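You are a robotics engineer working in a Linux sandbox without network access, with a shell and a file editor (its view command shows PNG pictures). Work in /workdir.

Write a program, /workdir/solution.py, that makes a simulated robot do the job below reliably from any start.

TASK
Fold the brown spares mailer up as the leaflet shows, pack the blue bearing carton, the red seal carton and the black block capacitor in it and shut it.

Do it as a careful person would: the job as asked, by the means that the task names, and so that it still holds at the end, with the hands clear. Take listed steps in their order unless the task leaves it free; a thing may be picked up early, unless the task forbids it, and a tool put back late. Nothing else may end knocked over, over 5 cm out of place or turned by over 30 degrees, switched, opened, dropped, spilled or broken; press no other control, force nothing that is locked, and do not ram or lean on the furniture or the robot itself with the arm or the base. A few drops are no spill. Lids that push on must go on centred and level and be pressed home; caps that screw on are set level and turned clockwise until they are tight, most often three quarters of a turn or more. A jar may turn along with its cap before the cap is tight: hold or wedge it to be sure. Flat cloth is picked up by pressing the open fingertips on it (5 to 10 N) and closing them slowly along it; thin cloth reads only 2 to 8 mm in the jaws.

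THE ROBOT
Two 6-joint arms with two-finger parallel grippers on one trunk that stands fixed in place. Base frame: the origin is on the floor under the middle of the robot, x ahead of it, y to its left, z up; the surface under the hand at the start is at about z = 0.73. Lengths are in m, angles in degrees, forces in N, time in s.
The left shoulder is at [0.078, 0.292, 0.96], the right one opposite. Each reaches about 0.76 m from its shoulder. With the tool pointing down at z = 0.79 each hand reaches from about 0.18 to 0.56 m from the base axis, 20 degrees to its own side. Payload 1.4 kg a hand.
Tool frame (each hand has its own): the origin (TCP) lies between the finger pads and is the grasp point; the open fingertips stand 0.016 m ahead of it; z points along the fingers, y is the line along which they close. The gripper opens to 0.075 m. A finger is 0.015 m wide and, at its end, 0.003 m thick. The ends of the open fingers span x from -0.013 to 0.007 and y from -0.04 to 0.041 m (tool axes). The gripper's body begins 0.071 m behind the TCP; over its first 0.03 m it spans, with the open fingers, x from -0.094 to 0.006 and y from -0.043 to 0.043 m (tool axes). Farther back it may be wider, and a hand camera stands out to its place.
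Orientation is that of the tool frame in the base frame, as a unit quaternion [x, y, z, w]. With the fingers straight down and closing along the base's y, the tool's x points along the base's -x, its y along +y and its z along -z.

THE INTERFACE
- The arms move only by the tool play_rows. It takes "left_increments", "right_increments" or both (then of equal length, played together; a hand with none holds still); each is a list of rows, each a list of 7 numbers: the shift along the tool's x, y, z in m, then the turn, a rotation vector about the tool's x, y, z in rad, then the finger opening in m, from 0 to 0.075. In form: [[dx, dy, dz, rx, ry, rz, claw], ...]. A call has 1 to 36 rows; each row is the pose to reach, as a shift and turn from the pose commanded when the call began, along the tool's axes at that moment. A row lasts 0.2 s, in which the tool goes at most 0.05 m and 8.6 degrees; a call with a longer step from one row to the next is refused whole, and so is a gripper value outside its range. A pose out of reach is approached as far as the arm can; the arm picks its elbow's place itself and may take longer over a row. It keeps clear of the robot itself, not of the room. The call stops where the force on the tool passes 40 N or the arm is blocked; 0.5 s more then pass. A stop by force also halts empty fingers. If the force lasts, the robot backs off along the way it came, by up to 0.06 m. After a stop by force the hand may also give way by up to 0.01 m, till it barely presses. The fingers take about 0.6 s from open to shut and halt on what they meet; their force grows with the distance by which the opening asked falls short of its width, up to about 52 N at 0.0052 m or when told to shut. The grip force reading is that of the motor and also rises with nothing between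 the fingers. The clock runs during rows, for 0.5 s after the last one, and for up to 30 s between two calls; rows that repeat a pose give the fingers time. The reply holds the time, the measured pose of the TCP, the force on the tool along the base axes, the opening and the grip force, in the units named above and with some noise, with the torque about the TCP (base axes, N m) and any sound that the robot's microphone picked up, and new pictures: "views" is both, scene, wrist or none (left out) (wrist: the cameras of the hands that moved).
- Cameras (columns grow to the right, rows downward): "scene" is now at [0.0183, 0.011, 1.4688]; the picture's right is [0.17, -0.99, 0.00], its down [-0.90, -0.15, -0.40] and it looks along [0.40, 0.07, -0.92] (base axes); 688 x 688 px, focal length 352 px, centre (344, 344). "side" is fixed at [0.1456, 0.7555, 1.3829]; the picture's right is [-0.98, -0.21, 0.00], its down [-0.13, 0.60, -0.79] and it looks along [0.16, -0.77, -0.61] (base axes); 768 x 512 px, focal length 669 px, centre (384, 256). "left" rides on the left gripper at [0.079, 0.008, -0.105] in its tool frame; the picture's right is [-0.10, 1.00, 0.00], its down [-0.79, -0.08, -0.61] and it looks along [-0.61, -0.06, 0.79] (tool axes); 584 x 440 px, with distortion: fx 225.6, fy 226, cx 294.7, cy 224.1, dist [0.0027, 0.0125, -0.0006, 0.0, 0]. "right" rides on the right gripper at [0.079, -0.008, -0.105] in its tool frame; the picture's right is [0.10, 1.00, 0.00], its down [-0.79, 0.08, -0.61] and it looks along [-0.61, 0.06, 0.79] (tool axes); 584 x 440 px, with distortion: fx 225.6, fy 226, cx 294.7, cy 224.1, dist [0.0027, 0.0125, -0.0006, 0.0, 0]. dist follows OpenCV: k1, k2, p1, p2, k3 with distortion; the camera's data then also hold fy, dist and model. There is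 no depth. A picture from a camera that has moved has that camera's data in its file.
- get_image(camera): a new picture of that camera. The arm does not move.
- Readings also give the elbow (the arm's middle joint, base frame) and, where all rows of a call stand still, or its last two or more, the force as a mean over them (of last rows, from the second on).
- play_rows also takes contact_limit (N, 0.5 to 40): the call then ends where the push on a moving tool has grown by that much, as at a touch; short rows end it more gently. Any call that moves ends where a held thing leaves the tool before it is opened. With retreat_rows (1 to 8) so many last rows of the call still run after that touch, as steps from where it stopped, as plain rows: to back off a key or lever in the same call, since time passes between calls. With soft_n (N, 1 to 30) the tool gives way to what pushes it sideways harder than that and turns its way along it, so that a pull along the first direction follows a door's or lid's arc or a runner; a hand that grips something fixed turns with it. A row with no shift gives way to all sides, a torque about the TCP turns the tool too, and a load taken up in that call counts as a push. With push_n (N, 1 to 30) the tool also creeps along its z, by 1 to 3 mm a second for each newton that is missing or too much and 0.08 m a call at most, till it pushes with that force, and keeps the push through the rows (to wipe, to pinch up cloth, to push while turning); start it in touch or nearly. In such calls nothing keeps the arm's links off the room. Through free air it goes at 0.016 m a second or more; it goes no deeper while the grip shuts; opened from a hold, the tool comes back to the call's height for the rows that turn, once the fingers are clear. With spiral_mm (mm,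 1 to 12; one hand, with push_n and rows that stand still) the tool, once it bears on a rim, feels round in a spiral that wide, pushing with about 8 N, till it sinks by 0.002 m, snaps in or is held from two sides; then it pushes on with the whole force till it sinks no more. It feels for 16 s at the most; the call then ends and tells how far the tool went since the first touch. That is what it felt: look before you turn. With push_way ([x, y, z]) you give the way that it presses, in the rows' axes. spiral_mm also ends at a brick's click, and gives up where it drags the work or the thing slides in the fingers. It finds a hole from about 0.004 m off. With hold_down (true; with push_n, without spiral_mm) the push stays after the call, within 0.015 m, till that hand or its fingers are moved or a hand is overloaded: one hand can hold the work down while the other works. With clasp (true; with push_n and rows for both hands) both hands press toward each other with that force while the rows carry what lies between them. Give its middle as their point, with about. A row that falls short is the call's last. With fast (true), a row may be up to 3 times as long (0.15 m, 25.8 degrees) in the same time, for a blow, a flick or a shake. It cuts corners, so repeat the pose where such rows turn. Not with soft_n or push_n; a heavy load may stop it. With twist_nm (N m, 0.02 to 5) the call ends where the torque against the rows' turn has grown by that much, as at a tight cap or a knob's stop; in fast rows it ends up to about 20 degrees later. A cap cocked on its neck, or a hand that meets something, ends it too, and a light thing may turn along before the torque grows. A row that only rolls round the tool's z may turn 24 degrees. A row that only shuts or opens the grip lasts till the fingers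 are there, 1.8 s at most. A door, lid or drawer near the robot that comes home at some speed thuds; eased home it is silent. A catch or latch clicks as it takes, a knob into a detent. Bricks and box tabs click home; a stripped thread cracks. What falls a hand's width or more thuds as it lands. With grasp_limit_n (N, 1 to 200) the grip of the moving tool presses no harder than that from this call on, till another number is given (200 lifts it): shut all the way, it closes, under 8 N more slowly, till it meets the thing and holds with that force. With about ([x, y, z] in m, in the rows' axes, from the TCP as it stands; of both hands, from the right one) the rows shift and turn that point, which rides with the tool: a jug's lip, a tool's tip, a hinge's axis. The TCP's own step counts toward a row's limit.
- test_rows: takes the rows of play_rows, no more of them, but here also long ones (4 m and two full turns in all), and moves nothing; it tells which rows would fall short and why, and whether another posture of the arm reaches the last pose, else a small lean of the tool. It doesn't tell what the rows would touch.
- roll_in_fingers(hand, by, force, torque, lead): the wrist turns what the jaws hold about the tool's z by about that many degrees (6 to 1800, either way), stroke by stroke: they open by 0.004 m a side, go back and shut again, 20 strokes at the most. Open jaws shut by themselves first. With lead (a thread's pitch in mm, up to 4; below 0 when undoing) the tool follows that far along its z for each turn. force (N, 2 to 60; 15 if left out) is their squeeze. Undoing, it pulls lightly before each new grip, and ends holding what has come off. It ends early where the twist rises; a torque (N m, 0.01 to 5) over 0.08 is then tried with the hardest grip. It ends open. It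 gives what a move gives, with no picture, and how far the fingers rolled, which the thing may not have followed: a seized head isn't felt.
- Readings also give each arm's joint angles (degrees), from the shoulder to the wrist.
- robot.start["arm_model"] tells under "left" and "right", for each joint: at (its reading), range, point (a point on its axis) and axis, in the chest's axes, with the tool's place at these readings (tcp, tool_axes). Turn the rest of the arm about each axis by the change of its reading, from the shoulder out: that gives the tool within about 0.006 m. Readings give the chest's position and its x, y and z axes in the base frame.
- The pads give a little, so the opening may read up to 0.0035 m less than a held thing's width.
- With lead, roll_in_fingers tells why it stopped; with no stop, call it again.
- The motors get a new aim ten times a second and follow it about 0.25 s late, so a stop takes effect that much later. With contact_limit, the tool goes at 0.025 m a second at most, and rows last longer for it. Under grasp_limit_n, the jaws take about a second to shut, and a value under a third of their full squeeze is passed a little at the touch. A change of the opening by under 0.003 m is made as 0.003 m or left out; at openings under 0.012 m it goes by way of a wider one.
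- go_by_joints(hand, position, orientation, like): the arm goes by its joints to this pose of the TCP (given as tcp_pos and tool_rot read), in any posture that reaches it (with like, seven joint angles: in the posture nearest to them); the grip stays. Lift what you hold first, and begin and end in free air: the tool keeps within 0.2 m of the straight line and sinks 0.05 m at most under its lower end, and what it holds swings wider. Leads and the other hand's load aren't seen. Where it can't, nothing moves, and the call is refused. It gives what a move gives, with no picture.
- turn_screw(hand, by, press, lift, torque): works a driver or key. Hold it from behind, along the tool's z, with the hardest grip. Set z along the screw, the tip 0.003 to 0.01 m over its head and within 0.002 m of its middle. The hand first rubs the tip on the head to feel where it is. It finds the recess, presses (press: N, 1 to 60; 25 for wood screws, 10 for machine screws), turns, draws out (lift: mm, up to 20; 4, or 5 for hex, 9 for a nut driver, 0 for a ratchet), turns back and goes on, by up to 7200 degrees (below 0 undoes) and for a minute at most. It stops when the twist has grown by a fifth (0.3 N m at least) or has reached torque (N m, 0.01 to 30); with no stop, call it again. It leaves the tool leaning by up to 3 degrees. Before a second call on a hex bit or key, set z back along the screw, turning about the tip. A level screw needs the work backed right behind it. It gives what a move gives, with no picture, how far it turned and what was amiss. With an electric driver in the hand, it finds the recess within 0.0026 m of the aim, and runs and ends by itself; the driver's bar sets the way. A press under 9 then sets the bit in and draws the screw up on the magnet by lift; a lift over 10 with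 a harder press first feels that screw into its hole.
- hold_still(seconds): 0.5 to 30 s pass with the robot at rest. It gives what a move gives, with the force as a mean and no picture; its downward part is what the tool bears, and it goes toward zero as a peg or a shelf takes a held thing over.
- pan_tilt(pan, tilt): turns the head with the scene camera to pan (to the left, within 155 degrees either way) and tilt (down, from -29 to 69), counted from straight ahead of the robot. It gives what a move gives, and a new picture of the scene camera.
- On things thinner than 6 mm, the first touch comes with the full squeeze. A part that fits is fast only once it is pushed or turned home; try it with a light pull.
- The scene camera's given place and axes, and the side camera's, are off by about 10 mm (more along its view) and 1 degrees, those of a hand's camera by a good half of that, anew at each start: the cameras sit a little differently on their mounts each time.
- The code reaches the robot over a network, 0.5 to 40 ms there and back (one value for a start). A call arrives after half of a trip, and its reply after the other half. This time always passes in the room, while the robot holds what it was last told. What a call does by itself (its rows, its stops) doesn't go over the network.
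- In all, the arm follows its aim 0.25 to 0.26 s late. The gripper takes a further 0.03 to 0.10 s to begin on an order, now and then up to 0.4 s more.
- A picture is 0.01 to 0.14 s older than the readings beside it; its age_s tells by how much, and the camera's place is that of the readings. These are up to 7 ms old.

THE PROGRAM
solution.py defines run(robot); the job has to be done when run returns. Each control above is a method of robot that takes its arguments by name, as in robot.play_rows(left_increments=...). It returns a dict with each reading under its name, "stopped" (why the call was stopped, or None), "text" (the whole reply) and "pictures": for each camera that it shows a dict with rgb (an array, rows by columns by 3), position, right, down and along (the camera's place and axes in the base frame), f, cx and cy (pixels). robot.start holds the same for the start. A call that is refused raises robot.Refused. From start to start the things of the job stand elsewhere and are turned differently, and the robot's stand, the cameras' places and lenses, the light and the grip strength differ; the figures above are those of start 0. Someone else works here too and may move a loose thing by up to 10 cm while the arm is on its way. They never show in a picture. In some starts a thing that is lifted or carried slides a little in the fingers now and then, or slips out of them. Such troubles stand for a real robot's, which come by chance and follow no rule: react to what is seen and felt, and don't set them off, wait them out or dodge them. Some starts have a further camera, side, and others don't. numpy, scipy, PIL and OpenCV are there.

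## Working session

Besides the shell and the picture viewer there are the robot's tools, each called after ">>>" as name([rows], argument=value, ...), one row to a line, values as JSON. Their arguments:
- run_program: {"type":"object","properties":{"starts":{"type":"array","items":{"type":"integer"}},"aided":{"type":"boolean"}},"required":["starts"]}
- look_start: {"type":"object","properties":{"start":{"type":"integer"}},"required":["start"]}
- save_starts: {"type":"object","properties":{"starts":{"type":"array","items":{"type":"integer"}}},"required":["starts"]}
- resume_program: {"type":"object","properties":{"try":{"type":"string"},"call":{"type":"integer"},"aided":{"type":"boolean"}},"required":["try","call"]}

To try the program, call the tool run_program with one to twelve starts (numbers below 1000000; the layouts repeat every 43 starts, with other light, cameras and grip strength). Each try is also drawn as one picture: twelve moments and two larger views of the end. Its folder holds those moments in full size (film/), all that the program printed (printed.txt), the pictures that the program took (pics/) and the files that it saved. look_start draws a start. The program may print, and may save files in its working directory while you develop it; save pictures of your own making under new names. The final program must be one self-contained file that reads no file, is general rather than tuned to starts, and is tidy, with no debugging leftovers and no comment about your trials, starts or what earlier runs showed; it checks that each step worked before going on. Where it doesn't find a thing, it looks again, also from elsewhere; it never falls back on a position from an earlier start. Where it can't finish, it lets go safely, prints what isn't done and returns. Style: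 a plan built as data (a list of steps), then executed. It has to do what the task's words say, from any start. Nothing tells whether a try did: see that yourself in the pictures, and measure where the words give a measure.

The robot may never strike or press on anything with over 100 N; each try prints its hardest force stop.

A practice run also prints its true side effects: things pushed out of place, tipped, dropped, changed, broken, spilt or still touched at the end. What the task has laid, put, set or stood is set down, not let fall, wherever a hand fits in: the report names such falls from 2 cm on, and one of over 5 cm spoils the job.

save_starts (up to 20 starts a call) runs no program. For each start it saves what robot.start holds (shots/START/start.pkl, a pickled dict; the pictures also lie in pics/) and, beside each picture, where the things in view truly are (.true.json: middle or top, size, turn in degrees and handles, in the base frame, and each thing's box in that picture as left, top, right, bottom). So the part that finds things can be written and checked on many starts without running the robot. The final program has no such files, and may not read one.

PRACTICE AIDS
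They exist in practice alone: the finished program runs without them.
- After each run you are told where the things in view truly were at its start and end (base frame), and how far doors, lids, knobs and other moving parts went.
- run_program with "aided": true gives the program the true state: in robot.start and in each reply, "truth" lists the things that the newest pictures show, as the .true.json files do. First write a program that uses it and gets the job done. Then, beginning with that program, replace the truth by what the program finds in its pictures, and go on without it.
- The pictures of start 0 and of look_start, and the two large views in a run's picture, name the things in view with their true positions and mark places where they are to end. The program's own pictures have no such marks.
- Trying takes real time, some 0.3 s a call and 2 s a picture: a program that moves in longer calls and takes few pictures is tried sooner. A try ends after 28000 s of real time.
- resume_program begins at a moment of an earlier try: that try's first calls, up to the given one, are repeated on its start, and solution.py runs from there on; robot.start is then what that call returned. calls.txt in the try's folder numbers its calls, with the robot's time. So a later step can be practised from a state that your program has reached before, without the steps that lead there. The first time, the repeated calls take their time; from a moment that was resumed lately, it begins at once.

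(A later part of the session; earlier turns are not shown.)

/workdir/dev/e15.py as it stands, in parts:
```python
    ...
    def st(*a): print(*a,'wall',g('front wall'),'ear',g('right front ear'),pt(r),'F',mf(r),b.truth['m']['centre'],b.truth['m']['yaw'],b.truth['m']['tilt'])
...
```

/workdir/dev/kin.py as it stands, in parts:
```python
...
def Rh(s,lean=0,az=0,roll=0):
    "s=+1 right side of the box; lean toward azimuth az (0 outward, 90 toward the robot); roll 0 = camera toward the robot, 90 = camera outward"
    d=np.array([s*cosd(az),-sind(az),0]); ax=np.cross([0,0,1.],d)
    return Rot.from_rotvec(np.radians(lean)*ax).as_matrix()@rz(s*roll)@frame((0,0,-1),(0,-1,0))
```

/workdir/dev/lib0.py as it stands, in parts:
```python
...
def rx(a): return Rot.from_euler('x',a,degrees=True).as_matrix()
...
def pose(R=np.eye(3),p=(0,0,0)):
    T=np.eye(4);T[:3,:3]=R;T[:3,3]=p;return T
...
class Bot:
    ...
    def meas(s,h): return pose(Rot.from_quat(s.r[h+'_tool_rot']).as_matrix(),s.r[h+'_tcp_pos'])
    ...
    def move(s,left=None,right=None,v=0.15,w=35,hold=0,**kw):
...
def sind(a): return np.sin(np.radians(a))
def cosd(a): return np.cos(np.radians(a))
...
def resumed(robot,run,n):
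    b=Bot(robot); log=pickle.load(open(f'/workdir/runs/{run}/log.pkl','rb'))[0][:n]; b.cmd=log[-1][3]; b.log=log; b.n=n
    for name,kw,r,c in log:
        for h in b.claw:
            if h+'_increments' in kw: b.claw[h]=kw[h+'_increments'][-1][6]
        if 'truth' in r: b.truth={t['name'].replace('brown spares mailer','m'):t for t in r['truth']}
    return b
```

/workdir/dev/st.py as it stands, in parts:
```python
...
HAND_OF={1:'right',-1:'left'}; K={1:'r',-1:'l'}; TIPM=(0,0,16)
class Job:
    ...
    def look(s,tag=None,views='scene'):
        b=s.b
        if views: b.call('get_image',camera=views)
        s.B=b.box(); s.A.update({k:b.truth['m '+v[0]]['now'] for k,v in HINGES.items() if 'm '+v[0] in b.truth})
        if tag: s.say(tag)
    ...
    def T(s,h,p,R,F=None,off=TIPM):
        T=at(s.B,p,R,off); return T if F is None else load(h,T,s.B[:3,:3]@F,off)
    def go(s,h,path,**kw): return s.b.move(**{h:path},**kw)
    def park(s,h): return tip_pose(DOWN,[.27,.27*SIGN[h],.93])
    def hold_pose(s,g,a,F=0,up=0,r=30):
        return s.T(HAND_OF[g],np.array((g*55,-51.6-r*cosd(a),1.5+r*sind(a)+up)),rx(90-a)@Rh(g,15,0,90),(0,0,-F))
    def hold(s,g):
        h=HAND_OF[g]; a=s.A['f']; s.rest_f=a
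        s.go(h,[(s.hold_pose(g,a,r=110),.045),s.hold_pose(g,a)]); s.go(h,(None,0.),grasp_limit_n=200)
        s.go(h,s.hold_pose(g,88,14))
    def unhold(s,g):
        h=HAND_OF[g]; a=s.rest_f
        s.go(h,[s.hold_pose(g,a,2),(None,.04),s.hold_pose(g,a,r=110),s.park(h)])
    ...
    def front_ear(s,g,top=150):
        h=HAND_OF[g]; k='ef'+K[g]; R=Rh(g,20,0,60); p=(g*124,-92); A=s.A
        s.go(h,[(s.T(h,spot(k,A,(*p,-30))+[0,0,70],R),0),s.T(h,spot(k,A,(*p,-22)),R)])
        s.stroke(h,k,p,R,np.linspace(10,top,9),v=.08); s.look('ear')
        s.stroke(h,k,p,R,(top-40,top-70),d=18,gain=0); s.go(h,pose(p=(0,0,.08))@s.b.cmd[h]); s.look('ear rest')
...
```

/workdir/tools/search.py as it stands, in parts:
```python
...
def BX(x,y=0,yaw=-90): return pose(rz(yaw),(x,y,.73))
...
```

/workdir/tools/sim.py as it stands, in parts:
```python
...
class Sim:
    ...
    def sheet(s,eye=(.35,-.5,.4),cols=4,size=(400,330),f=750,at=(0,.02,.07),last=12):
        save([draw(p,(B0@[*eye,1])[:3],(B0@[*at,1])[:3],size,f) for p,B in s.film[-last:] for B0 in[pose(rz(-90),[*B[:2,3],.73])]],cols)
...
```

View /workdir/start0/pics/000_scene.png

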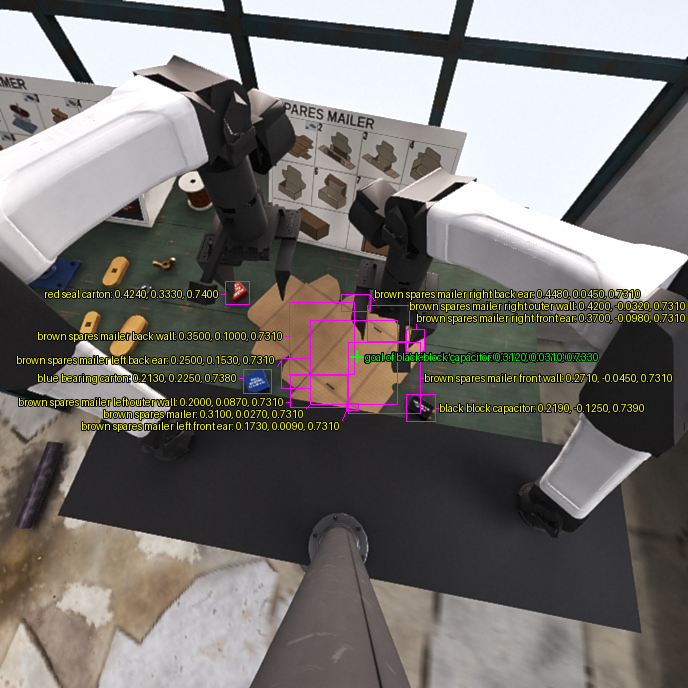

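```bash
cd /workdir; cat tools/geo.py; cat tools/search.py; ls pics; cat runs/029_start29/printed.txt | tail -30; ls runs/029_start29/pics | tail -5
```

```text
"""offline clearance model: convex pieces of the arms, the beam and the mailer"""
import numpy as np, mujoco, cv2
from scipy.spatial import ConvexHull
exec(open('/workdir/dev/lib0.py').read()); exec(open('/workdir/dev/kin.py').read())
def boxv(x,y,z): return np.array([(a,b,c) for a in x for b in y for c in z],float)
def cyl(ax,c,r,lo,hi,n=14):
    t=np.linspace(0,2*np.pi,n,endpoint=False); P=[]
    for h in(lo,hi):
        for a in t:
            p=[c[0]+r*np.cos(a),c[1]+r*np.sin(a)]; p.insert(ax,h); P.append(p)
    return np.array(P)
def slab(rows): return np.array([(x,y,z) for z,x0,x1,t in rows for x in(x0,x1) for y in(0,t)],float)
FING=[slab([(16,-7,6.5,3),(0,-17,7,5),(-10,-27,7,7)]),slab([(-10,-27,7,7),(-30,-46,7,15),(-42,-60,7,20)]),slab([(-42,-60,7,20),(-52,-77,7,24)]),slab([(-52,-77,7,24),(-58,-96,7,25),(-71,-96,7,25)])]
HAND={'plate':boxv((-97,10),(-50,50),(-90,-71)),'body':cyl(2,(-44,0),31,-200,-90),'bump':boxv((-96,-70),(-16,16),(-121,-90)),'stalk':boxv((-15,80),(-10,10),(-134,-122)),'cam':boxv((66,103),(-22,22),(-140,-102))}
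# link4 frame: origin W, z=u, y=n, x=a5(-x is where the motor sticks out)
L4={'m5':np.vstack([cyl(0,(0,0),32,-92,-36),boxv((-92,-36),(-32,32),(-50,-49))]),'m4':np.vstack([cyl(1,(0,-74),36,-38,38),boxv((-40,30),(-38,38),(-45,-44))])}
ARM={'fore':cyl(2,(0,0),42,-20,230)}
def frames(h,T,op):
    q=ik(h,T)[0]; _,P,A=fk(h,q); n=A[1]; u=unit(P[4]-P[3]); f=unit(P[3]-P[2]); g=unit(P[2]-P[1])
    out={}
    for k,v in HAND.items(): out[k]=(v,T)
    for s in(1,-1):
        for i,v in enumerate(FING): out[f'f{"pm"[s<0]}{i}']=(v*[1,s,1],T@pose(p=(0,s*op/2,0)))
    F=pose(np.column_stack([np.cross(n,u),n,u]),P[4])
    for k,v in L4.items(): out[k]=(v,F)
    out['fore']=(ARM['fore'],pose(np.column_stack([np.cross(n,f),n,f]),P[2]))
    out['upper']=(cyl(2,(0,0),45,0,290),pose(np.column_stack([np.cross(n,g),n,g]),P[1]))
    return out
BEAM=(boxv((-80,155),(-430,430),(795,880)),np.eye(4))
def plate(pts): return np.array([(x,y,z) for x,y in pts for z in(-1.5,1.5)],float)
def hinge(p,ax,a): 
    R=Rot.from_rotvec(np.radians(a)*np.array(ax,float)).as_matrix(); p=np.array(p)/1e3; return pose(R,p-R@p)
def mailer(B,A={}):
    g=lambda k:A.get(k,0); O=B@pose(p=(0,0,.0015)); out={}
    rect=lambda x0,x1,y0,y1:plate([(x0,y0),(x1,y0),(x1,y1),(x0,y1)])
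    out['base']=(rect(-93.3,93.3,-51.6,51.6),O)
    for w,sy in(('f',-1),('b',1)):
        W=O@hinge((0,sy*51.6,0),(sy,0,0),g(w)); out[w]=(rect(-90,90,sy*51.6,sy*114.5),W)
        for k,sx in(('l',-1),('r',1)):
            out['e'+w+k]=(plate([(sx*x,sy*y) for x,y in((90,54),(137,55),(137,97),(112,110),(90,111))]),W@hinge((sx*90,0,0),(0,-sx,0),g('e'+w+k)))
    L=W@hinge((0,114.5,0),(1,0,0),g('lid')); out['lid']=(rect(-82.2,82.2,114.5,214),L)
    out['tuck']=(plate([(sx*x,y) for sx in(1,-1) for x,y in((77.5,214),(77.5,248),(71,263.5),(55.5,270))]),L@hinge((0,214,0),(1,0,0),g('tuck')))
    for k,sx in(('l',-1),('r',1)):
        out['w'+k]=(plate([(sx*x,y) for x,y in((82.2,116),(103,123),(122,138),(136,159),(136,187),(82.2,207))]),L@hinge((sx*82.2,0,0),(0,-sx,0),g('w'+k)))
        S=O@hinge((sx*93.3,0,0),(0,-sx,0),g('o'+k)); out['o'+k]=(rect(sx*93.3,sx*156.3,-51.6,51.6),S)
        S=S@hinge((sx*156.3,0,0),(0,-sx,0),g('t'+k)); out['t'+k]=(rect(sx*156.3,sx*163.1,-49,49),S)
        S=S@hinge((sx*163.1,0,0),(0,-sx,0),g('i'+k)); out['i'+k]=(plate([(sx*163.1,-48),(sx*224,-45.5),(sx*224,45.5),(sx*163.1,48)]),S)
    return out
_M={}
def scene(parts):
    key=tuple(parts)
    if key not in _M:
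        a=''.join(f'<mesh name="m{i}" vertex="{" ".join(map(str,(v/1e3).ravel()))}"/>' for i,(v,_) in enumerate(parts.values()))
        b=''.join(f'<body mocap="true"><geom type="mesh" mesh="m{i}"/></body>' for i in range(len(parts)))
        m=mujoco.MjModel.from_xml_string(f'<mujoco><asset>{a}</asset><worldbody>{b}</worldbody></mujoco>'); _M[key]=(m,mujoco.MjData(m))
    m,d=_M[key]
    for i,(_,T) in enumerate(parts.values()): d.mocap_pos[i]=T[:3,3]; d.mocap_quat[i]=np.roll(Rot.from_matrix(T[:3,:3]).as_quat(),1)
    mujoco.mj_kinematics(m,d); return m,d
def world(L=None,R=None,B=None,A={}):
    parts={'beam':BEAM}
    for h,x in(('left',L),('right',R)):
        if x is not None: parts.update({h[0].upper()+'.'+k:v for k,v in frames(h,*x).items()})
    if B is not None: parts.update({'M.'+k:v for k,v in mailer(B,A).items()})
    return parts
def gaps(parts,lim=.03):
    m,d=scene(parts); N=list(parts); out={}
    C=d.geom_xpos; rb=m.geom_rbound
    for i,a in enumerate(N):
        if a[:2] not in('L.','R.'): continue
        v,T=parts[a]; zmin=((v/1e3)@T[2,:3]+T[2,3]).min()-.73
        if zmin<lim and not a.endswith('0'): out[(a,'table')]=zmin
        for j,b in enumerate(N):
            if b[:2]==a[:2] or (b[:2]=='L.') or (b=='beam' and a.endswith('upper')): continue
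            if np.linalg.norm(C[i]-C[j])>rb[i]+rb[j]+lim: continue
            x=mujoco.mj_geomDistance(m,d,i,j,lim,None)
            if x<lim: out[(a,b)]=x
    return out
def report(parts,lim=.012):
    g=gaps(parts,lim); best={}
    for (a,b),x in g.items():
        k=(a[0],b if b[0] not in 'LR' else b[0])
        if k not in best or x<best[k][0]: best[k]=(x,a,b)
    return ' '.join(f'{a}|{b}:{x*1e3:.0f}' for x,a,b in sorted(best.values()))
def proj(pic,P):
    d=P-np.array(pic['position']); z=d@np.array(pic['along'])
    return np.stack([d@np.array(pic['right'])/z*pic['f']+pic['cx'],d@np.array(pic['down'])/z*pic['f']+pic['cy']],-1)
def overlay(pic,parts,S=2,gam=.6):
    im=cv2.resize(((pic['rgb']/255.)**gam*255).astype('uint8'),None,fx=S,fy=S,interpolation=cv2.INTER_CUBIC)
    for k,(v,T) in parts.items():
        P=(v/1e3)@T[:3,:3].T+T[:3,3]
        if ((P-pic['position'])@np.array(pic['along'])).min()<.01: continue
        uv=(proj(pic,P)+.0)*S; cv2.polylines(im,[cv2.convexHull(uv.astype('i4'))],True,(255,0,0) if k[0]!='M' else (0,255,255),1)
    return im
def draw(parts,eye,at,size=(600,500),f=1400):
    a=unit(np.array(at)-eye); r=unit(np.cross(a,[0,0,1.]) if abs(a[2])<.999 else [0,-1,0]); dn=np.cross(a,r)
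    pic=dict(position=np.array(eye,float),along=a,right=r,down=dn,f=f,cx=size[0]/2,cy=size[1]/2)
    im=np.full((size[1],size[0],3),235,'uint8'); zb=np.zeros(size[::-1]); X,Y=np.meshgrid(np.arange(size[0]),np.arange(size[1]))
    ray=np.stack([(X-pic['cx'])/f,(Y-pic['cy'])/f],-1)@np.array([r,dn])+a
    for k,(v,T) in parts.items():
        P=(v/1e3)@T[:3,:3].T+T[:3,3]
        if ((P-eye)@a).min()<.02: continue
        H=ConvexHull(P); uv=proj(pic,P); col=np.array({'M':(215,165,100),'L':(110,150,230),'R':(110,200,120)}.get(k[0],(120,120,120)))
        for s,e in zip(H.simplices,H.equations):
            dd=e[:3]@eye+e[3]
            if dd<=0: continue
            mk=np.zeros(size[::-1],'uint8'); cv2.fillConvexPoly(mk,np.round(uv[s]).astype('i4'),1); yy,xx=np.nonzero(mk)
            iz=-(ray[yy,xx]@e[:3])/dd; iz=np.minimum(iz,1/((P[s]-eye)@a).min()); ok=iz>zb[yy,xx]; zb[yy[ok],xx[ok]]=iz[ok]
            im[yy[ok],xx[ok]]=col*(.55+.45*abs(e[:3]@unit([.3,.5,.8])))
    return im
def save(ims,cols,fn='/tmp/v/a.png'):
    ims=list(ims); ims+=[ims[0]*0]*(-len(ims)%cols)
    cv2.imwrite(fn,np.vstack([np.hstack(ims[k:k+cols]) for k in range(0,len(ims),cols)])[...,::-1])
exec(open('/workdir/tools/geo.py').read())
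import itertools
def BX(x,y=0,yaw=-90): return pose(rz(yaw),(x,y,.73))
def margin(h,T):
    q,L=ik(h,T); m=np.minimum(q-LO,HI-q); m[2]=99
    return min(m.min(),(0.514-L)*1e3)
def clear(parts,who,skip=(),lim=.03):
    g=gaps(parts,lim); g={k:v for k,v in g.items() if (k[0][0]==who or k[1][0]==who) and not (k[0][2]=='f' and k[0][-1] in '01' and k[0][3] in 'pm' and (k[1] in skip))}
    if not g: return lim*1e3,None
    k=min(g,key=g.get); return g[k]*1e3,k
def search(cases,grid,top=6,h='right',xs=(.37,.42)):
    out=[]
    for prm in itertools.product(*grid):
        worst=(99,None); jm=99
        for x in xs:
            B=BX(x)
            for i,(L,R,Bm,A,skip) in enumerate(cases(B,*prm)):
                jm=min(jm,margin(h,(R if h=='right' else L)[0]))
            if jm<4: break
        if jm<4: continue
        for x in xs:
            for i,(L,R,Bm,A,skip) in enumerate(cases(BX(x),*prm)):
                c,k=clear(world(L,R,Bm,A),h[0].upper(),skip)
                if c<worst[0]: worst=(c,(i,)+(k or ()))
                if c<-8: break
            if worst[0]<-8: break
        out.append((worst[0],jm,prm,worst[1]))
    out.sort(key=lambda o:-min(o[0],o[1]*2))
    for o in out[:top]: print(f'clear {o[0]:.0f} joint {o[1]:.0f}',o[2],o[3])
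def on(B,A,part,p): return (inv(B)@mailer(B,A)[part][1]@[*(np.array(p)/1e3),1])[:3]*1e3
  >> arm_model {'left': {'at': [-38.06, 4.41, 0.0, 91.64, 83.65, 90.53, -37.94], 'range': [[-148.0, 173.0], [-88.0, 118.0], [0.0, 0.0], [2.0, 175.0], [-88.0, 88.0], [2.0, 178.0], [-118.0, 118.0]], 'point': [[0.06, 0.3, -0.0409], [0.0758, 0.3123, 0.0], [0.0758, 0.3123, 0.0], [0.0917, 0.3248, 0.2632], [0.2885, 0.4789, 0.2971], [0.3199, 0.5035, 0.2233], [0.2888, 0.4795, 0.1878]], 'axis': [[0.0, 0.0, -1.0], [-0.6165, 0.7874, 0.0], [0.0, 0.0, 0.0], [-0.6165, 0.7874, 0.0], [-0.6165, 0.7874, 0.0], [0.7874, 0.6165, 0.0053], [0.0015, -0.0105, 0.9999]], 'slides': [False, False, False, False, False, False, False], 'tcp': [0.2446, 0.4808, 0.0569], 'tool_axes': [[-1.0, -0.0021, 0.0015], [-0.0021, 0.9999, 0.0105], [-0.0015, 0.0105, -0.9999]]}, 'right': {'at': [23.11, 24.02, 0.0, 84.02, 71.76, 89.73, 23.01], 'range': [[-148.0, 173.0], [-88.0, 118.0], [0.0, 0.0], [2.0, 175.0], [-88.0, 88.0], [2.0, 178.0], [-118.0, 118.0]], 'point': [[0.06, -0.3, -0.0409], [0.0784, -0.2921, 0.0], [0.0784, -0.2921, 0.0], [0.1772, -0.2499, 0.2411], [0.4086, -0.1512, 0.2223], [0.4451, -0.1356, 0.1485], [0.4088, -0.1509, 0.113]], 'axis': [[0.0, 0.0, 1.0], [-0.3926, 0.9197, 0.0], [0.0, 0.0, 0.0], [-0.3926, 0.9197, 0.0], [-0.3926, 0.9197, 0.0], [-0.9197, -0.3926, -0.0035], [0.0014, 0.0057, -1.0]], 'slides': [False, False, False, False, False, False, False], 'tcp': [0.365, -0.1503, -0.018], 'tool_axes': [[-1.0, -0.0018, -0.0014], [-0.0018, 1.0, 0.0056], [0.0014, 0.0057, -1.0]]}}
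start wall 62.0 ear 1.2 [ 23.4 -59.9  86.6] F [ 0.3 -0.6 -0.5] [0.434, -0.011, 0.732] -87.0 0
pin [-37.1  30.7  -0.1] [-0.3  0.4 25.5]
115 wall 134.2 ear -0.2 [ 77.6 -26.1  35.9] F [-0.1 -3.7  2.9] [0.435, -0.011, 0.731] -87.0 0
  rest wall 70.5 ear -1.2 [  73.2 -133.3   32.3] F [-0.2  0.6  0.9] [0.435, -0.011, 0.731] -87.0 0
130 wall 137.9 ear -5.9 [ 77.5 -25.3  31.6] F [-0.6 -6.6  6.4] [0.435, -0.011, 0.731] -87.0 0
  rest wall 75.4 ear 1.4 [  73.2 -132.2   33.3] F [-1.   0.7 -0.5] [0.435, -0.011, 0.731] -87.0 0
145 wall 141.4 ear -13.1 [ 74.1 -27.6  26.2] F [-0.9 -7.2  9. ] [0.435, -0.011, 0.731] -86.0 0
  rest wall 79.3 ear -1.2 [  74.1 -133.7   33.2] F [ 0.3 -0.1 -0.2] [0.435, -0.011, 0.731] -86.0 0
160 wall 145.3 ear -23.0 [ 71.6 -28.5  22. ] F [ 1.  -5.6 17.4] [0.435, -0.011, 0.731] -86.0 0
  rest wall 79.5 ear -5.1 [  73.9 -132.1   32.7] F [ 0.7  0.7 -0.6] [0.435, -0.011, 0.731] -86.0 0
114_right.png
114_scene.json
114_scene.png
115_scene.json
115_scene.png
```

```bash
cd /workdir; cat >> dev/st.py <<'E'
    def roll(s,g,lean=35):
        h=HAND_OF[g]; o=HAND_OF[-g]; k=K[g]; f=(0,39*g,16); P=lambda x,z,l,az=0,y=0:s.T(h,(g*x,y,z),Rh(g,l,az,0),None,f)
        s.b.move(**{o:s.hold_pose(-g,s.rest_f-5,0,60),h:[(P(270,120,30),.075),P(255,45,30)]}); s.look('lifted')
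        s.go(h,P(195,45,30)); s.look('under')
        s.b.move(**{o:s.hold_pose(-g,88,14),h:P(175,55,30)},v=.06); s.look('down')
        s.go(h,[P(145,80,30),P(110,92,30,45)],v=.08); s.look('a')
        s.go(h,P(70,92,lean,75),v=.08); s.look('b')
        s.go(h,P(40,80,lean,90),v=.08); s.look('c')
        s.go(h,P(24,60,lean,90),v=.08); s.look('d')
        s.go(h,P(24,35,lean,90),v=.08); s.look('e')
        s.go(h,(s.T(h,(g*90,0,30),Rh(g,lean,90,0)),.012),v=.03); s.look('f')
        s.go(h,(None,0.),grasp_limit_n=20); s.look('g')
E
sed -i 's/R=Rh(g,20,0,60); p=(g\*124,-92)/R=Rh(g,32,0,60); p=(g*124,-92)/' dev/st.py
cat > /tmp/t2.py <<'E'
exec(open('/workdir/tools/sim.py').read()); Bot.save=lambda s:None
exec(open('/workdir/dev/st.py').read())
S=Sim(BX(.43),dict(f=77)); J=Job(Bot(S)); J.hold(-1); J.look('held'); J.front_ear(1); J.roll(1); S.sheet(eye=(.1,.6,.3),at=(.08,0,.07))
E
time python /tmp/t2.py
```

```text
5 held f=88 | 0.43 -0.0 0.731 -90 0 | l[-55 -53  31][ 0  0 12] r[ 250 -150  220][-1  0  1] L.fm0|f:30 L.fm1|f:30 L.fp0|f:31 L.fp1|f:28
8 ear f=89 efr=144 | 0.426 0.0 0.731 -91 0 | l[-55 -53  29][ 0 -1 11] r[ 65 -28  42][1 2 0] L.fm0|f:36 L.fm1|f:39 L.fp0|f:37 L.fp1|f:37 R.fm0|efr:2 R.fp0|efr:3
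11 ear rest f=89 efr=81 | 0.425 0.001 0.731 -90 0 | l[-55 -52  29][-1  0  8] r[114 -23 122][ 0  0 -1] L.fm0|f:31 L.fm1|f:32 L.fp0|f:33 L.fp1|f:30 R.fp0|efr:2
13 lifted f=66 b=-4 efr=81 | 0.422 0.002 0.786 -90 7 | l[-55 -59  89][-1 -1 -1] r[290   3  26][0 0 1] L.fm0|f:38 L.fm1|f:40 L.fp0|f:35 L.fp1|f:42
15 under f=66 efr=81 or=-4 tr=11 ir=11 | 0.418 0.019 0.779 -89 9 | l[-52 -59  86][-2 -1  0] r[253   3  22][3 0 0] L.fm0|f:37 L.fm1|f:42 L.fp0|f:37 L.fp1|f:42 R.fp0|ir:4
17 down f=89 efr=81 or=16 tr=24 ir=22 | 0.412 0.022 0.731 -88 0 | l[-56 -51  29][ 0  0 10] r[214   2  35][0 0 1] L.fm0|f:40 L.fm1|f:40 L.fp0|f:45 L.fp1|f:37 R.fp0|ir:3
19 a f=89 efr=87 or=58 tr=36 ir=28 | 0.412 0.022 0.731 -89 0 | l[-55 -52  28][ 0 -1  7] r[148   6  78][ 2 -1  1] L.fm0|f:38 L.fm1|f:38 L.fp0|f:36 L.fp1|f:38 R.fp0|ir:2
21 b f=89 efr=89 or=83 tr=36 ir=28 | 0.412 0.022 0.731 -89 0 | l[-55 -52  28][-1 -2  6] r[110   3  87][1 0 1] L.fm0|f:28 L.fm1|f:29 L.fp0|f:28 L.fp1|f:28 R.fp0|ir:2
STOP force []
23 c f=89 efr=89 or=87 tr=46 ir=37 | 0.412 0.023 0.731 -89 0 | l[-55 -52  28][ 0 -1  6] r[88  4 83][1 0 0] L.fm0|f:29 L.fm1|f:30 L.fp0|f:30 L.fp1|f:28 L.m5|R.m5:192 R.fp0|ir:2
STOP force []
25 d f=90 efr=88 or=64 tr=26 ir=20 | 0.413 0.028 0.731 -88 0 | l[-55 -52  27][-12   2   6] r[81 27 83][14 -3  3] L.fm0|f:36 L.fm1|f:38 L.fp0|f:37 L.fp1|f:37 L.m5|R.m5:48 R.fm0|ir:3 R.fp0|ir:2
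STOP force []
27 e f=90 efr=88 or=63 tr=27 ir=21 | 0.413 0.029 0.731 -87 0 | l[-57 -51  27][-8  3  3] r[81 37 84][10 -2  3] L.fm0|f:36 L.fm1|f:39 L.fp0|f:37 L.fp1|f:37 L.m5|R.m5:39 L.plate|R.fp3:19 R.fm0|ir:2
29 f f=93 efr=83 or=4 tr=88 ir=36 | 0.395 0.041 0.731 -88 0 | l[-57 -50  26][-14  -6   6] r[127  46  45][19  8  8] L.fm0|f:35 L.fm1|f:39 L.fp0|f:38 L.fp1|f:35 L.m5|R.m5:71 R.fm0|ir:38 R.fp0|ir:35 R.fp1|ir:2
31 g f=93 efr=83 tr=81 ir=47 | 0.393 0.044 0.731 -88 0 | l[-57 -50  25][-17  -9   6] r[129  44  42][18  9  8] L.fm0|f:33 L.fm1|f:37 L.fp0|f:36 L.fp1|f:28 L.m5|R.m5:18 R.fm0|ir:26 R.fp0|ir:17
real	0m10.941s
user	0m10.787s
sys	0m0.176s
```

```bash
cd /workdir; python - <<'E'
s=open('dev/st.py').read()
s=s.replace("np.array((g*55,-51.6-r*cosd(a),1.5+r*sind(a)+up)),rx(90-a)@Rh(g,15,0,90)","np.array((g*(48+(r-30)*.5),-51.6-r*cosd(a),1.5+r*sind(a)+up)),rx(90-a)@Rh(g,33,0,90)")
i=s.index("    def roll(")
s=s[:i]+'''    def roll(s,g,lean=10):
        h=HAND_OF[g]; o=HAND_OF[-g]; k=K[g]; P=lambda x,z,l,az=0,y=0,w=39:s.T(h,(g*x,y,z),Rh(g,l,az,0),None,(0,w*g,16))
        s.b.move(**{o:s.hold_pose(-g,s.rest_f-5,0,60),h:[(P(270,120,35,w=0),0),P(255,16,35,w=0)]}); s.look('lifted')
        s.go(h,P(195,16,35,w=0)); s.look('under')
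        s.b.move(**{o:s.hold_pose(-g,88,14),h:P(175,35,35,w=0)},v=.06); s.look('down')
        s.go(h,[(P(145,70,35),.075),P(105,92,25)],v=.08); s.look('a')
        s.go(h,P(70,92,lean),v=.08); s.look('b')
        s.go(h,P(40,80,lean),v=.08); s.look('c')
        s.go(h,P(24,60,0),v=.08); s.look('d')
        s.go(h,P(28,35,0),v=.08); s.look('e')
    def pinch(s,g):
        h=HAND_OF[g]
        s.go(h,(s.T(h,(g*88,0,30),Rh(g,0,90,0)),.02),v=.03); s.look('f')
        s.go(h,(None,0.),grasp_limit_n=20); s.look('g')
'''
open('dev/st.py','w').write(s)
E
cat > /tmp/t2.py <<'E'
exec(open('/workdir/tools/sim.py').read()); Bot.save=lambda s:None
exec(open('/workdir/dev/st.py').read())
S=Sim(BX(.43),dict(f=77)); J=Job(Bot(S)); J.hold(-1); J.look('held'); J.front_ear(1); J.roll(1); J.pinch(1); S.sheet(eye=(.1,.6,.3),at=(.08,0,.07))
E
time python /tmp/t2.py
```

```text
5 held f=88 | 0.429 0.0 0.731 -90 0 | l[-48 -53  31][ 1 -1 12] r[ 250 -149  220][-1  0  1] L.fm0|f:57 L.fm1|f:51 L.fp0|f:52 L.fp1|f:44
8 ear f=90 efr=136 | 0.418 0.004 0.731 -90 0 | l[-49 -51  28][ 1 -2 13] r[ 68 -23  42][ 1  1 -1] L.fm0|f:40 L.fm1|f:32 L.fp0|f:39 L.fp1|f:30 R.fm0|efr:2 R.fp0|efr:3
11 ear rest f=90 efr=76 | 0.418 0.004 0.731 -90 0 | l[-49 -51  27][ 0 -1  9] r[114 -21 121][ 0  0 -1] L.fm0|f:28 L.fm1|f:27 L.fp0|f:26 L.fp1|f:27 R.fp0|efr:2
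13 lifted f=66 b=-4 efr=76 | 0.414 0.004 0.788 -90 7 | l[-49 -59  89][-1  0 -1] r[256   4  16][0 0 1] L.fm0|f:56 L.fm1|f:60 L.fp0|f:48 L.fp1|f:58
15 under f=67 b=-3 efr=76 tr=4 ir=3 | 0.411 0.015 0.781 -89 7 | l[-47 -58  85][-1  0  0] r[210   2  14][2 0 0] L.fm0|f:38 L.fm1|f:72 L.fp0|f:71 L.fp1|f:37 R.fp1|ir:4
17 down f=90 efr=76 or=11 tr=22 ir=22 | 0.405 0.023 0.731 -88 0 | l[-49 -52  27][ 0  0 11] r[185   2  34][1 0 1] L.fm0|f:41 L.fm1|f:39 L.fp0|f:39 L.fp1|f:38 R.fp1|ir:3
19 a f=89 efr=84 or=41 tr=49 ir=42 | 0.406 0.023 0.731 -89 0 | l[-49 -52  26][ 0 -2  8] r[141   2  75][1 0 1] L.fm0|f:31 L.fm1|f:40 L.fp0|f:37 L.fp1|f:29 R.fp0|ir:2 R.fp1|ir:1
21 b f=89 efr=87 or=64 tr=48 ir=40 | 0.406 0.023 0.731 -89 0 | l[-49 -52  26][-1 -1  8] r[110   1  86][1 0 1] L.fm0|f:30 L.fm1|f:31 L.fp0|f:30 L.fp1|f:28 R.fp0|ir:1
23 c f=89 efr=87 or=58 tr=41 ir=28 | 0.406 0.023 0.731 -89 0 | l[-49 -52  26][0 0 6] r[85  0 74][2 0 2] L.fm0|f:25 L.fm1|f:28 L.fp0|f:28 L.fp1|f:26 R.fm0|ir:6 R.fp0|ir:1
25 d f=89 efr=87 or=61 tr=65 ir=38 | 0.406 0.024 0.731 -89 0 | l[-48 -53  26][0 0 7] r[75 -1 63][3 0 4] L.fm0|f:29 L.fm1|f:31 L.fp0|f:30 L.fp1|f:29 R.fm0|ir:6
27 e f=89 efr=83 or=33 tr=90 ir=35 | 0.406 0.024 0.731 -89 0 | l[-49 -53  25][-1  1  7] r[97 -3 41][8 2 8] L.fm0|f:27 L.fm1|f:28 L.fp0|f:28 L.fp1|f:27 R.fm0|ir:13
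29 f f=88 efr=72 or=21 tr=128 ir=-7 | 0.407 0.026 0.731 -90 0 | l[-49 -53  25][-3 -5  9] r[117  -3  38][ 6  1 14] L.fm0|f:28 L.fm1|f:29 L.fp0|f:31 L.fp1|f:26 R.fm0|ir:64 R.fp0|efr:35 R.fp0|ir:26 R.fp1|ir:16
31 g f=89 efr=61 tr=106 ir=23 | 0.405 0.029 0.731 -88 0 | l[-49 -52  24][-4 -1 10] r[126  -4  33][10  1  4] L.fm0|f:32 L.fm1|f:35 L.fp0|f:34 L.fp1|f:31 R.fm0|ir:21 R.fp0|efr:13 R.fp0|ir:15
real	0m9.295s
user	0m9.335s
sys	0m0.099s
```

```bash
cd /workdir; python - <<'E'
s=open('dev/st.py').read()
i=s.index("        s.go(h,[(P(145,70,35)")
s=s[:i]+'''        s.go(h,[(P(150,70,35),.075),P(120,92,30)],v=.08); s.look('a')
        s.go(h,P(82,92,20),v=.08); s.look('b')
        s.go(h,P(66,72,lean),v=.08); s.look('c')
        s.go(h,P(58,48,0),v=.08); s.look('d')
        s.go(h,P(56,28,0),v=.08); s.look('e')
    def pinch(s,g):
        h=HAND_OF[g]
        s.go(h,(s.T(h,(g*90,0,28),Rh(g,0,90,0)),.02),v=.03,w=2); s.look('f')
        s.go(h,(None,0.),grasp_limit_n=20); s.look('g')
'''
s=s.replace("P(255,16,35,w=0)]","P(255,14,25,w=0)]").replace("P(195,16,35,w=0)","P(200,14,25,w=0)").replace("s.rest_f-5,0,60","s.rest_f+8,0,60")
open('dev/st.py','w').write(s)
E
time python /tmp/t2.py
```

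```text
5 held f=88 | 0.429 0.0 0.731 -90 0 | l[-48 -53  31][ 1 -1 12] r[ 250 -149  220][-1  0  1] L.fm0|f:57 L.fm1|f:51 L.fp0|f:52 L.fp1|f:44
8 ear f=90 efr=136 | 0.418 0.004 0.731 -90 0 | l[-49 -51  28][ 1 -2 13] r[ 68 -23  42][ 1  1 -1] L.fm0|f:40 L.fm1|f:32 L.fp0|f:39 L.fp1|f:30 R.fm0|efr:2 R.fp0|efr:3
11 ear rest f=90 efr=76 | 0.418 0.004 0.731 -90 0 | l[-49 -51  27][ 0 -1  9] r[114 -21 121][ 0  0 -1] L.fm0|f:28 L.fm1|f:27 L.fp0|f:26 L.fp1|f:27 R.fp0|efr:2
13 lifted f=73 efr=76 | 0.416 0.004 0.784 -90 13 | l[-49 -52  91][-1  0 -1] r[255   2  14][0 0 1] L.fm0|f:39 L.fm1|f:36 L.fp0|f:38 L.fp1|f:38
15 under f=74 efr=76 tr=5 ir=5 | 0.412 0.015 0.778 -89 13 | l[-48 -52  87][-2 -1  0] r[217   2  12][3 0 0] L.fm0|f:34 L.fm1|f:34 L.fp0|f:32 L.fp1|f:34 R.fp1|ir:6
17 down f=90 efr=76 or=10 tr=22 ir=22 | 0.405 0.024 0.731 -88 0 | l[-49 -52  27][-1  0 12] r[187   3  34][1 0 1] L.fm0|f:29 L.fm1|f:36 L.fp0|f:31 L.fp1|f:30 R.fp1|ir:4
19 a f=89 efr=76 or=9 tr=28 ir=22 | 0.406 0.024 0.731 -89 0 | l[-48 -52  26][-1 -1  9] r[154   2  72][ 1 -1  0] L.fm0|f:32 L.fm1|f:40 L.fp0|f:37 L.fp1|f:28 R.fm0|ir:1 R.fp0|ir:2 R.fp1|ir:1
21 b f=89 efr=76 or=16 tr=42 ir=35 | 0.406 0.024 0.731 -89 0 | l[-48 -52  26][-1 -2  8] r[121   1  78][1 1 1] L.fm0|f:29 L.fm1|f:32 L.fp0|f:31 L.fp1|f:28 R.fm0|ir:1
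23 c f=89 efr=76 or=12 tr=51 ir=47 | 0.406 0.024 0.731 -89 0 | l[-48 -52  26][0 0 7] r[108   1  65][1 0 0] L.fm0|f:27 L.fm1|f:28 L.fp0|f:28 L.fp1|f:27 R.fm0|ir:2
25 d f=89 efr=76 or=6 tr=59 ir=56 | 0.406 0.024 0.731 -89 0 | l[-49 -52  26][0 0 8] r[102   0  49][1 0 0] L.fm0|f:26 L.fm1|f:27 L.fp0|f:28 L.fp1|f:26 R.fm0|ir:2
27 e f=89 efr=76 tr=65 ir=71 | 0.406 0.024 0.731 -89 0 | l[-49 -52  25][1 0 5] r[99  0 30][2 1 3] L.fm0|f:26 L.fm1|f:27 L.fp0|f:28 L.fp1|f:26 R.fm0|ir:3
29 f f=89 efr=84 or=12 tr=86 ir=74 | 0.406 0.024 0.731 -89 0 | l[-49 -53  25][-1  0  6] r[98 -1 29][3 0 1] L.fm0|f:26 L.fm1|f:27 L.fp0|f:28 L.fp1|f:26 R.fm0|ir:3
31 g f=89 efr=89 or=4 tr=44 ir=39 | 0.406 0.024 0.731 -89 0 | l[-49 -53  25][0 0 5] r[90 -1 29][ 1 -1  1] L.fm0|f:27 L.fm1|f:30 L.fp0|f:30 L.fp1|f:26 R.fm0|efr:29 R.fm0|ir:4 R.fp0|efr:30
real	0m10.661s
user	0m10.586s
sys	0m0.099s
```

```bash
cd /workdir; python - <<'E'
s=open('dev/st.py').read()
i=s.index("        s.b.move(**{o:s.hold_pose(-g,s.rest_f+8,0,60),h:[(P(270")
j=s.index("        s.go(h,P(82,92,20)")
s=s[:i]+'''        s.b.move(**{o:s.hold_pose(-g,s.rest_f+5,0,60),h:[(P(270,120,52,w=0),0),P(255,14,52,w=0)]}); s.look('lifted')
        s.go(h,P(195,14,52,w=0)); s.look('under')
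        s.b.move(**{o:s.hold_pose(-g,88,14),h:P(185,20,52,w=0)},v=.06); s.look('down')
        s.go(h,[P(150,35,52,w=0),P(120,50,45,w=0),P(100,60,30,w=0)],v=.08); s.look('up')
        s.go(h,[(P(100,70,25),.075),P(100,100,25)],v=.08); s.look('a')
'''+s[j:]
open('dev/st.py','w').write(s)
E
time python /tmp/t2.py
```

```text
5 held f=88 | 0.429 0.0 0.731 -90 0 | l[-48 -53  31][ 1 -1 12] r[ 250 -149  220][-1  0  1] L.fm0|f:57 L.fm1|f:51 L.fp0|f:52 L.fp1|f:44
8 ear f=90 efr=136 | 0.418 0.004 0.731 -90 0 | l[-49 -51  28][ 1 -2 13] r[ 68 -23  42][ 1  1 -1] L.fm0|f:40 L.fm1|f:32 L.fp0|f:39 L.fp1|f:30 R.fm0|efr:2 R.fp0|efr:3
11 ear rest f=90 efr=76 | 0.418 0.004 0.731 -90 0 | l[-49 -51  27][ 0 -1  9] r[114 -21 121][ 0  0 -1] L.fm0|f:28 L.fm1|f:27 L.fp0|f:26 L.fp1|f:27 R.fp0|efr:2
13 lifted f=71 efr=76 | 0.416 0.003 0.785 -90 11 | l[-50 -54  91][-1  0 -1] r[255   2  14][0 0 1] L.fm0|f:35 L.fm1|f:72 L.fp0|f:54 L.fp1|f:35
15 under f=72 efr=76 | 0.414 0.007 0.783 -90 11 | l[-49 -54  89][0 0 0] r[200   3  13][ 1 -1  0] L.fm0|f:32 L.fm1|f:27 L.fp0|f:28 L.fp1|f:30 R.fp1|ir:4
17 down f=90 efr=76 or=9 tr=11 ir=10 | 0.405 0.016 0.731 -89 0 | l[-49 -51  27][-1  0 13] r[196   6  19][0 0 1] L.fm0|f:35 L.fm1|f:37 L.fp0|f:37 L.fp1|f:35 R.fp0|ir:4 R.fp1|ir:4
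19 up f=90 efr=79 or=18 tr=77 ir=54 | 0.406 0.017 0.731 -90 0 | l[-49 -52  26][-1 -1  9] r[103   1  59][2 0 1] L.fm0|f:32 L.fm1|f:41 L.fp0|f:37 L.fp1|f:30 R.fm0|ir:7 R.fp0|ir:6 R.fp1|ir:2
21 a f=90 efr=76 or=7 tr=48 ir=28 | 0.406 0.017 0.731 -89 0 | l[-49 -51  25][-1 -2  8] r[135  -2  83][0 0 0] L.fm0|f:32 L.fm1|f:30 L.fp0|f:28 L.fp1|f:30 R.fm0|ir:2
23 b f=90 efr=76 or=6 tr=56 ir=35 | 0.406 0.017 0.731 -89 0 | l[-49 -51  25][0 0 7] r[120   0  79][ 0  0 -1] L.fm0|f:27 L.fm1|f:27 L.fp0|f:28 L.fp1|f:26
25 c f=90 efr=76 tr=64 ir=44 | 0.406 0.017 0.731 -89 0 | l[-49 -51  25][ 0 -1  8] r[106   0  66][1 0 0] L.fm0|f:26 L.fm1|f:27 L.fp0|f:28 L.fp1|f:24 R.fm0|ir:1
27 d f=90 efr=76 tr=70 ir=49 | 0.406 0.017 0.731 -89 0 | l[-49 -51  25][0 0 5] r[100   0  49][2 1 1] L.fm0|f:30 L.fm1|f:30 L.fp0|f:29 L.fp1|f:29 R.fm0|ir:1
29 e f=90 efr=76 tr=77 ir=60 | 0.406 0.017 0.731 -89 0 | l[-49 -51  25][-1  0  6] r[99 -1 30][2 0 2] L.fm0|f:25 L.fm1|f:27 L.fp0|f:28 L.fp1|f:24 R.fm0|ir:2
31 f f=90 efr=84 or=11 tr=87 ir=73 | 0.406 0.017 0.731 -89 0 | l[-50 -51  24][0 0 5] r[98 -1 29][3 0 2] L.fm0|f:26 L.fm1|f:27 L.fp0|f:28 L.fp1|f:25 R.fm0|ir:3
33 g f=90 efr=90 or=3 tr=46 ir=38 | 0.406 0.017 0.731 -89 0 | l[-50 -51  24][-1  0  4] r[90 -1 29][0 0 1] L.fm0|f:28 L.fm1|f:32 L.fp0|f:31 L.fp1|f:27 R.fm0|efr:26 R.fm0|ir:2 R.fp0|efr:27
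real	0m12.037s
user	0m11.932s
sys	0m0.125s
```

```bash
cd /workdir; python - <<'E'
s=open('dev/st.py').read()
i=s.index("        s.go(h,[P(150,35,52,w=0)")
j=s.index("    def pinch")
s=s[:i]+'''        for x,z,l,op in((178,55,52,0),(155,82,48,.02),(122,97,35,.05),(88,94,22,.075),(68,74,10,.075),(60,50,0,.075),(60,30,0,.075)):
            s.go(h,(P(x,z,l,w=op*500+1.5),op),v=.08); s.look(str((x,z)))
'''+s[j:]
s=s.replace("h:P(185,20,52,w=0)","h:P(192,24,52,w=0)")
open('dev/st.py','w').write(s)
E
time python /tmp/t2.py
```

```text
5 held f=88 | 0.429 0.0 0.731 -90 0 | l[-48 -53  31][ 1 -1 12] r[ 250 -149  220][-1  0  1] L.fm0|f:57 L.fm1|f:51 L.fp0|f:52 L.fp1|f:44
8 ear f=90 efr=136 | 0.418 0.004 0.731 -90 0 | l[-49 -51  28][ 1 -2 13] r[ 68 -23  42][ 1  1 -1] L.fm0|f:40 L.fm1|f:32 L.fp0|f:39 L.fp1|f:30 R.fm0|efr:2 R.fp0|efr:3
11 ear rest f=90 efr=76 | 0.418 0.004 0.731 -90 0 | l[-49 -51  27][ 0 -1  9] r[114 -21 121][ 0  0 -1] L.fm0|f:28 L.fm1|f:27 L.fp0|f:26 L.fp1|f:27 R.fp0|efr:2
13 lifted f=71 efr=76 | 0.416 0.003 0.785 -90 11 | l[-50 -54  91][-1  0 -1] r[255   2  14][0 0 1] L.fm0|f:35 L.fm1|f:72 L.fp0|f:54 L.fp1|f:35
15 under f=72 efr=76 | 0.414 0.007 0.783 -90 11 | l[-49 -54  89][0 0 0] r[200   3  13][ 1 -1  0] L.fm0|f:32 L.fm1|f:27 L.fp0|f:28 L.fp1|f:30 R.fp1|ir:4
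17 down f=90 efr=76 or=11 tr=8 ir=8 | 0.406 0.015 0.731 -89 0 | l[-50 -52  27][-1  0 12] r[201   5  23][0 0 1] L.fm0|f:31 L.fm1|f:33 L.fp0|f:32 L.fp1|f:32 R.fp0|ir:1 R.fp1|ir:4
19 (178, 55) f=90 efr=77 or=17 tr=23 ir=17 | 0.406 0.015 0.731 -90 0 | l[-49 -53  26][-1 -4 10] r[181   4  51][2 0 0] L.fm0|f:33 L.fm1|f:38 L.fp0|f:35 L.fp1|f:30 R.fp0|ir:1
21 (155, 82) f=89 efr=80 or=25 tr=35 ir=29 | 0.407 0.015 0.731 -90 0 | l[-49 -52  26][-1 -2  9] r[165   0  72][1 0 0] L.fm0|f:32 L.fm1|f:39 L.fp0|f:37 L.fp1|f:29 R.fp0|ir:2
23 (122, 97) f=90 efr=86 or=46 tr=36 ir=31 | 0.407 0.015 0.731 -90 0 | l[-49 -53  26][ 0 -1  7] r[144   0  81][1 0 0] L.fm0|f:30 L.fm1|f:32 L.fp0|f:31 L.fp1|f:29 R.fp0|ir:1
25 (88, 94) f=90 efr=87 or=61 tr=42 ir=36 | 0.406 0.015 0.731 -90 0 | l[-49 -52  26][ 0 -1  8] r[125   1  80][1 0 0] L.fm0|f:29 L.fm1|f:28 L.fp0|f:28 L.fp1|f:28 R.fp0|ir:1
27 (68, 74) f=90 efr=88 or=67 tr=56 ir=47 | 0.406 0.015 0.731 -90 0 | l[-49 -52  25][0 0 6] r[107   1  68][2 1 1] L.fm0|f:32 L.fm1|f:30 L.fp0|f:28 L.fp1|f:29 R.fp0|ir:1
29 (60, 50) f=90 efr=88 or=76 tr=62 ir=62 | 0.406 0.015 0.731 -90 0 | l[-49 -52  25][0 0 6] r[97  0 52][1 0 2] L.fm0|f:26 L.fm1|f:26 L.fp0|f:28 L.fp1|f:26 R.fp0|ir:6
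31 (60, 30) f=90 efr=89 or=85 tr=72 ir=70 | 0.406 0.015 0.731 -90 0 | l[-49 -52  25][ 0 -1  5] r[96  0 32][0 0 2] L.fm0|f:27 L.fm1|f:27 L.fp0|f:28 L.fp1|f:27 R.fp0|ir:5
33 f f=90 efr=89 or=88 tr=78 ir=87 | 0.406 0.015 0.731 -90 0 | l[-49 -52  25][0 0 4] r[86  0 29][-1  0  1] L.fm0|f:29 L.fm1|f:29 L.fp0|f:28 L.fp1|f:29 R.fm0|or:1 R.fm1|or:3 R.fp0|ir:3
35 g f=90 efr=90 or=90 tr=81 ir=100 | 0.406 0.015 0.731 -90 0 | l[-49 -52  25][1 0 5] r[90  0 29][-1  1  1] L.fm0|f:31 L.fm1|f:30 L.fp0|f:29 L.fp1|f:29 R.fm0|or:10 R.fm1|or:14 R.fp0|ir:11 R.fp1|ir:16
real	0m12.720s
user	0m12.037s
sys	0m0.133s
```

```bash
cd /workdir; cat > dev/e16.py <<'E'
def run(robot):
    b=resumed(robot,'029_start29',86); J=Job(b)
    J.go('left',[pose(p=(0,0,.1))@b.meas('left'),J.park('left')]); b.cmd['right']=b.meas('right')
    J.go('right',[pose(p=(0,0,.1))@b.cmd['right'],J.park('right')]); J.look('start')
    J.hold(-1); J.look('held'); J.front_ear(1); J.roll(1); J.pinch(1)
    b.move(right=(None,.04),views='both'); J.look('open')
    b.move(right=[pose(p=(0,0,.1))@b.cmd['right'],J.park('right')],views='both'); J.unhold(-1); J.look('free')
E
cat dev/lib0.py dev/kin.py dev/st.py dev/e16.py > solution.py
```

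```text
(no output)
```

>>> resume_program(try="029_start29", call=86, aided=true)

```text
start 29: the program crashed; ended at 249 s after 5 calls; force stops 0; side effects: none; picture: runs/030_start29/film.png
truly, at the start (base frame, m): brown spares mailer middle [0.42, -0.002, 0.731], turned -89.0 degrees; blue bearing carton middle [0.528, 0.243, 0.738], turned 72.0 degrees; brown spares mailer inside top [0.424, -0.002, 0.733], turned -89.0 degrees; red seal carton middle [0.53, 0.33, 0.74], turned -118.0 degrees; black block capacitor middle [0.648, -0.285, 0.739], turned 131.0 degrees; brown spares mailer right front ear middle [0.341, -0.116, 0.731], turned to -0.0 degrees (shut 90.0, open 0.0); brown spares mailer right wall top middle [0.424, -0.161, 0.731], turned to -0.0 degrees (shut 90.0, open 0.0); brown spares mailer right outer wall middle [0.423, -0.127, 0.731], turned to -0.0 degrees (shut 90.0, open 0.0); brown spares mailer right inner wall middle [0.425, -0.195, 0.731], turned to -0.0 degrees (shut 90.0, open 0.0); brown spares mailer right back ear middle [0.504, -0.112, 0.731], turned to 0.0 degrees (shut 90.0, open 0.0); brown spares mailer front wall middle [0.337, -0.004, 0.731], turned to 0.0 degrees (shut 90.0, open 0.0); brown spares mailer back wall middle [0.503, 0.001, 0.731], turned to -0.0 degrees (shut 90.0, open 0.0); brown spares mailer right lid wing middle [0.587, -0.102, 0.731], turned to 0.0 degrees (shut 90.0, open 0.0); large former block middle [0.42, 0.49, 0.736], turned -8.0 degrees; brown spares mailer left front ear middle [0.335, 0.109, 0.731], turned to -0.0 degrees (shut 90.0, open 0.0); brown spares mailer lid middle [0.584, 0.003, 0.731], turned to -0.0 degrees (shut 90.0, open 0.0)
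truly, at the end (base frame, m): brown spares mailer middle [0.435, -0.011, 0.732], turned -86.0 degrees; blue bearing carton middle [0.528, 0.243, 0.738], turned 72.0 degrees; brown spares mailer inside top [0.439, -0.011, 0.733], turned -86.0 degrees; red seal carton middle [0.53, 0.33, 0.74], turned -118.0 degrees; black block capacitor middle [0.648, -0.285, 0.739], turned 131.0 degrees; brown spares mailer front wall middle [0.378, -0.015, 0.762], turned to 79.5 degrees (shut 90.0, open 0.0); brown spares mailer back wall middle [0.518, -0.006, 0.732], turned to 0.0 degrees (shut 90.0, open 0.0); brown spares mailer left back ear middle [0.51, 0.106, 0.732], turned to 0.4 degrees (shut 90.0, open 0.0); brown spares mailer left outer wall middle [0.428, 0.113, 0.732], turned to 0.1 degrees (shut 90.0, open 0.0); brown spares mailer left front ear middle [0.368, 0.097, 0.76], turned to -8.2 degrees (shut 90.0, open 0.0); brown spares mailer left wall top middle [0.425, 0.148, 0.732], turned to -0.0 degrees (shut 90.0, open 0.0); brown spares mailer lid middle [0.599, -0.001, 0.732], turned to -0.0 degrees (shut 90.0, open 0.0); brown spares mailer left lid wing middle [0.593, 0.104, 0.732], turned to 0.3 degrees (shut 90.0, open 0.0); brown spares mailer right back ear middle [0.524, -0.119, 0.732], turned to 0.4 degrees (shut 90.0, open 0.0); brown spares mailer right front ear middle [0.383, -0.127, 0.761], turned to -5.1 degrees (shut 90.0, open 0.0); brown spares mailer right outer wall middle [0.443, -0.136, 0.732], turned to 0.0 degrees (shut 90.0, open 0.0)
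truly, parts that move: brown spares mailer right front ear turns from 90 (shut) to 0 (open) degrees: -0 at the start, -23 to 1.4 on the way, -5.1 at the end; brown spares mailer right wall top turns from 90 (shut) to 0 (open) degrees: -0 at the start, -0 to 1.1 on the way, 1.1 at the end; brown spares mailer right outer wall turns from 90 (shut) to 0 (open) degrees: -0 at the start, -0 to 0.2 on the way, 0 at the end; brown spares mailer right inner wall turns from 90 (shut) to 0 (open) degrees: -0 at the start, -0 to -0 on the way, -0 at the end; brown spares mailer right back ear turns from 90 (shut) to 0 (open) degrees: 0 at the start, 0 to 0.4 on the way, 0.4 at the end; brown spares mailer front wall turns from 90 (shut) to 0 (open) degrees: 0 at the start, 0 to 145.3 on the way, 79.5 at the end; brown spares mailer back wall turns from 90 (shut) to 0 (open) degrees: -0 at the start, -0 to -0 on the way, 0 at the end; brown spares mailer right lid wing turns from 90 (shut) to 0 (open) degrees: 0 at the start, 0 to 0 on the way, 0 at the end
  >> left hand out of reach, approached as far as the arm can row 4 (row 4: joint 4 at its end (1 is at the shoulder); short by 0.011 m and 0.0 degrees)
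STOP None [('left hand out of reach, approached as far as the arm can', 'row 4 (row 4: joint 4 at its end (1 is at the shoulder); short by 0.011 m and 0.0 degrees)')]
Traceback (most recent call last):
  File "solution.py", line 198, in run
    J.go('right',[pose(p=(0,0,.1))@b.cmd['right'],J.park('right')]); J.look('start')
                                                                     ~~~~~~^^^^^^^^^
  File "solution.py", line 149, in look
    if tag: s.say(tag)
            ~~~~~^^^^^
  File "solution.py", line 151, in say
    b=s.b; m=b.truth['m']; print(b.n,tag,' '.join(f'{k}={a:.0f}' for k,a in s.A.items() if abs(a)>2.5),'|',*np.round(m['centre'],3),m['yaw'],m['tilt'],'|',*[f'{h[0]}{s.tip(h).round(0).astype(int)}{np.round(s.B[:3,:3].T@b.r[h+"_force"]).astype(int)}' for h in SIGN],b.robot.hits() if hasattr(b.robot,'hits') else '')
                                                                                                                                                                                                                                                                         ~~~~~~~~~~~~^^
Refused: no such method
```

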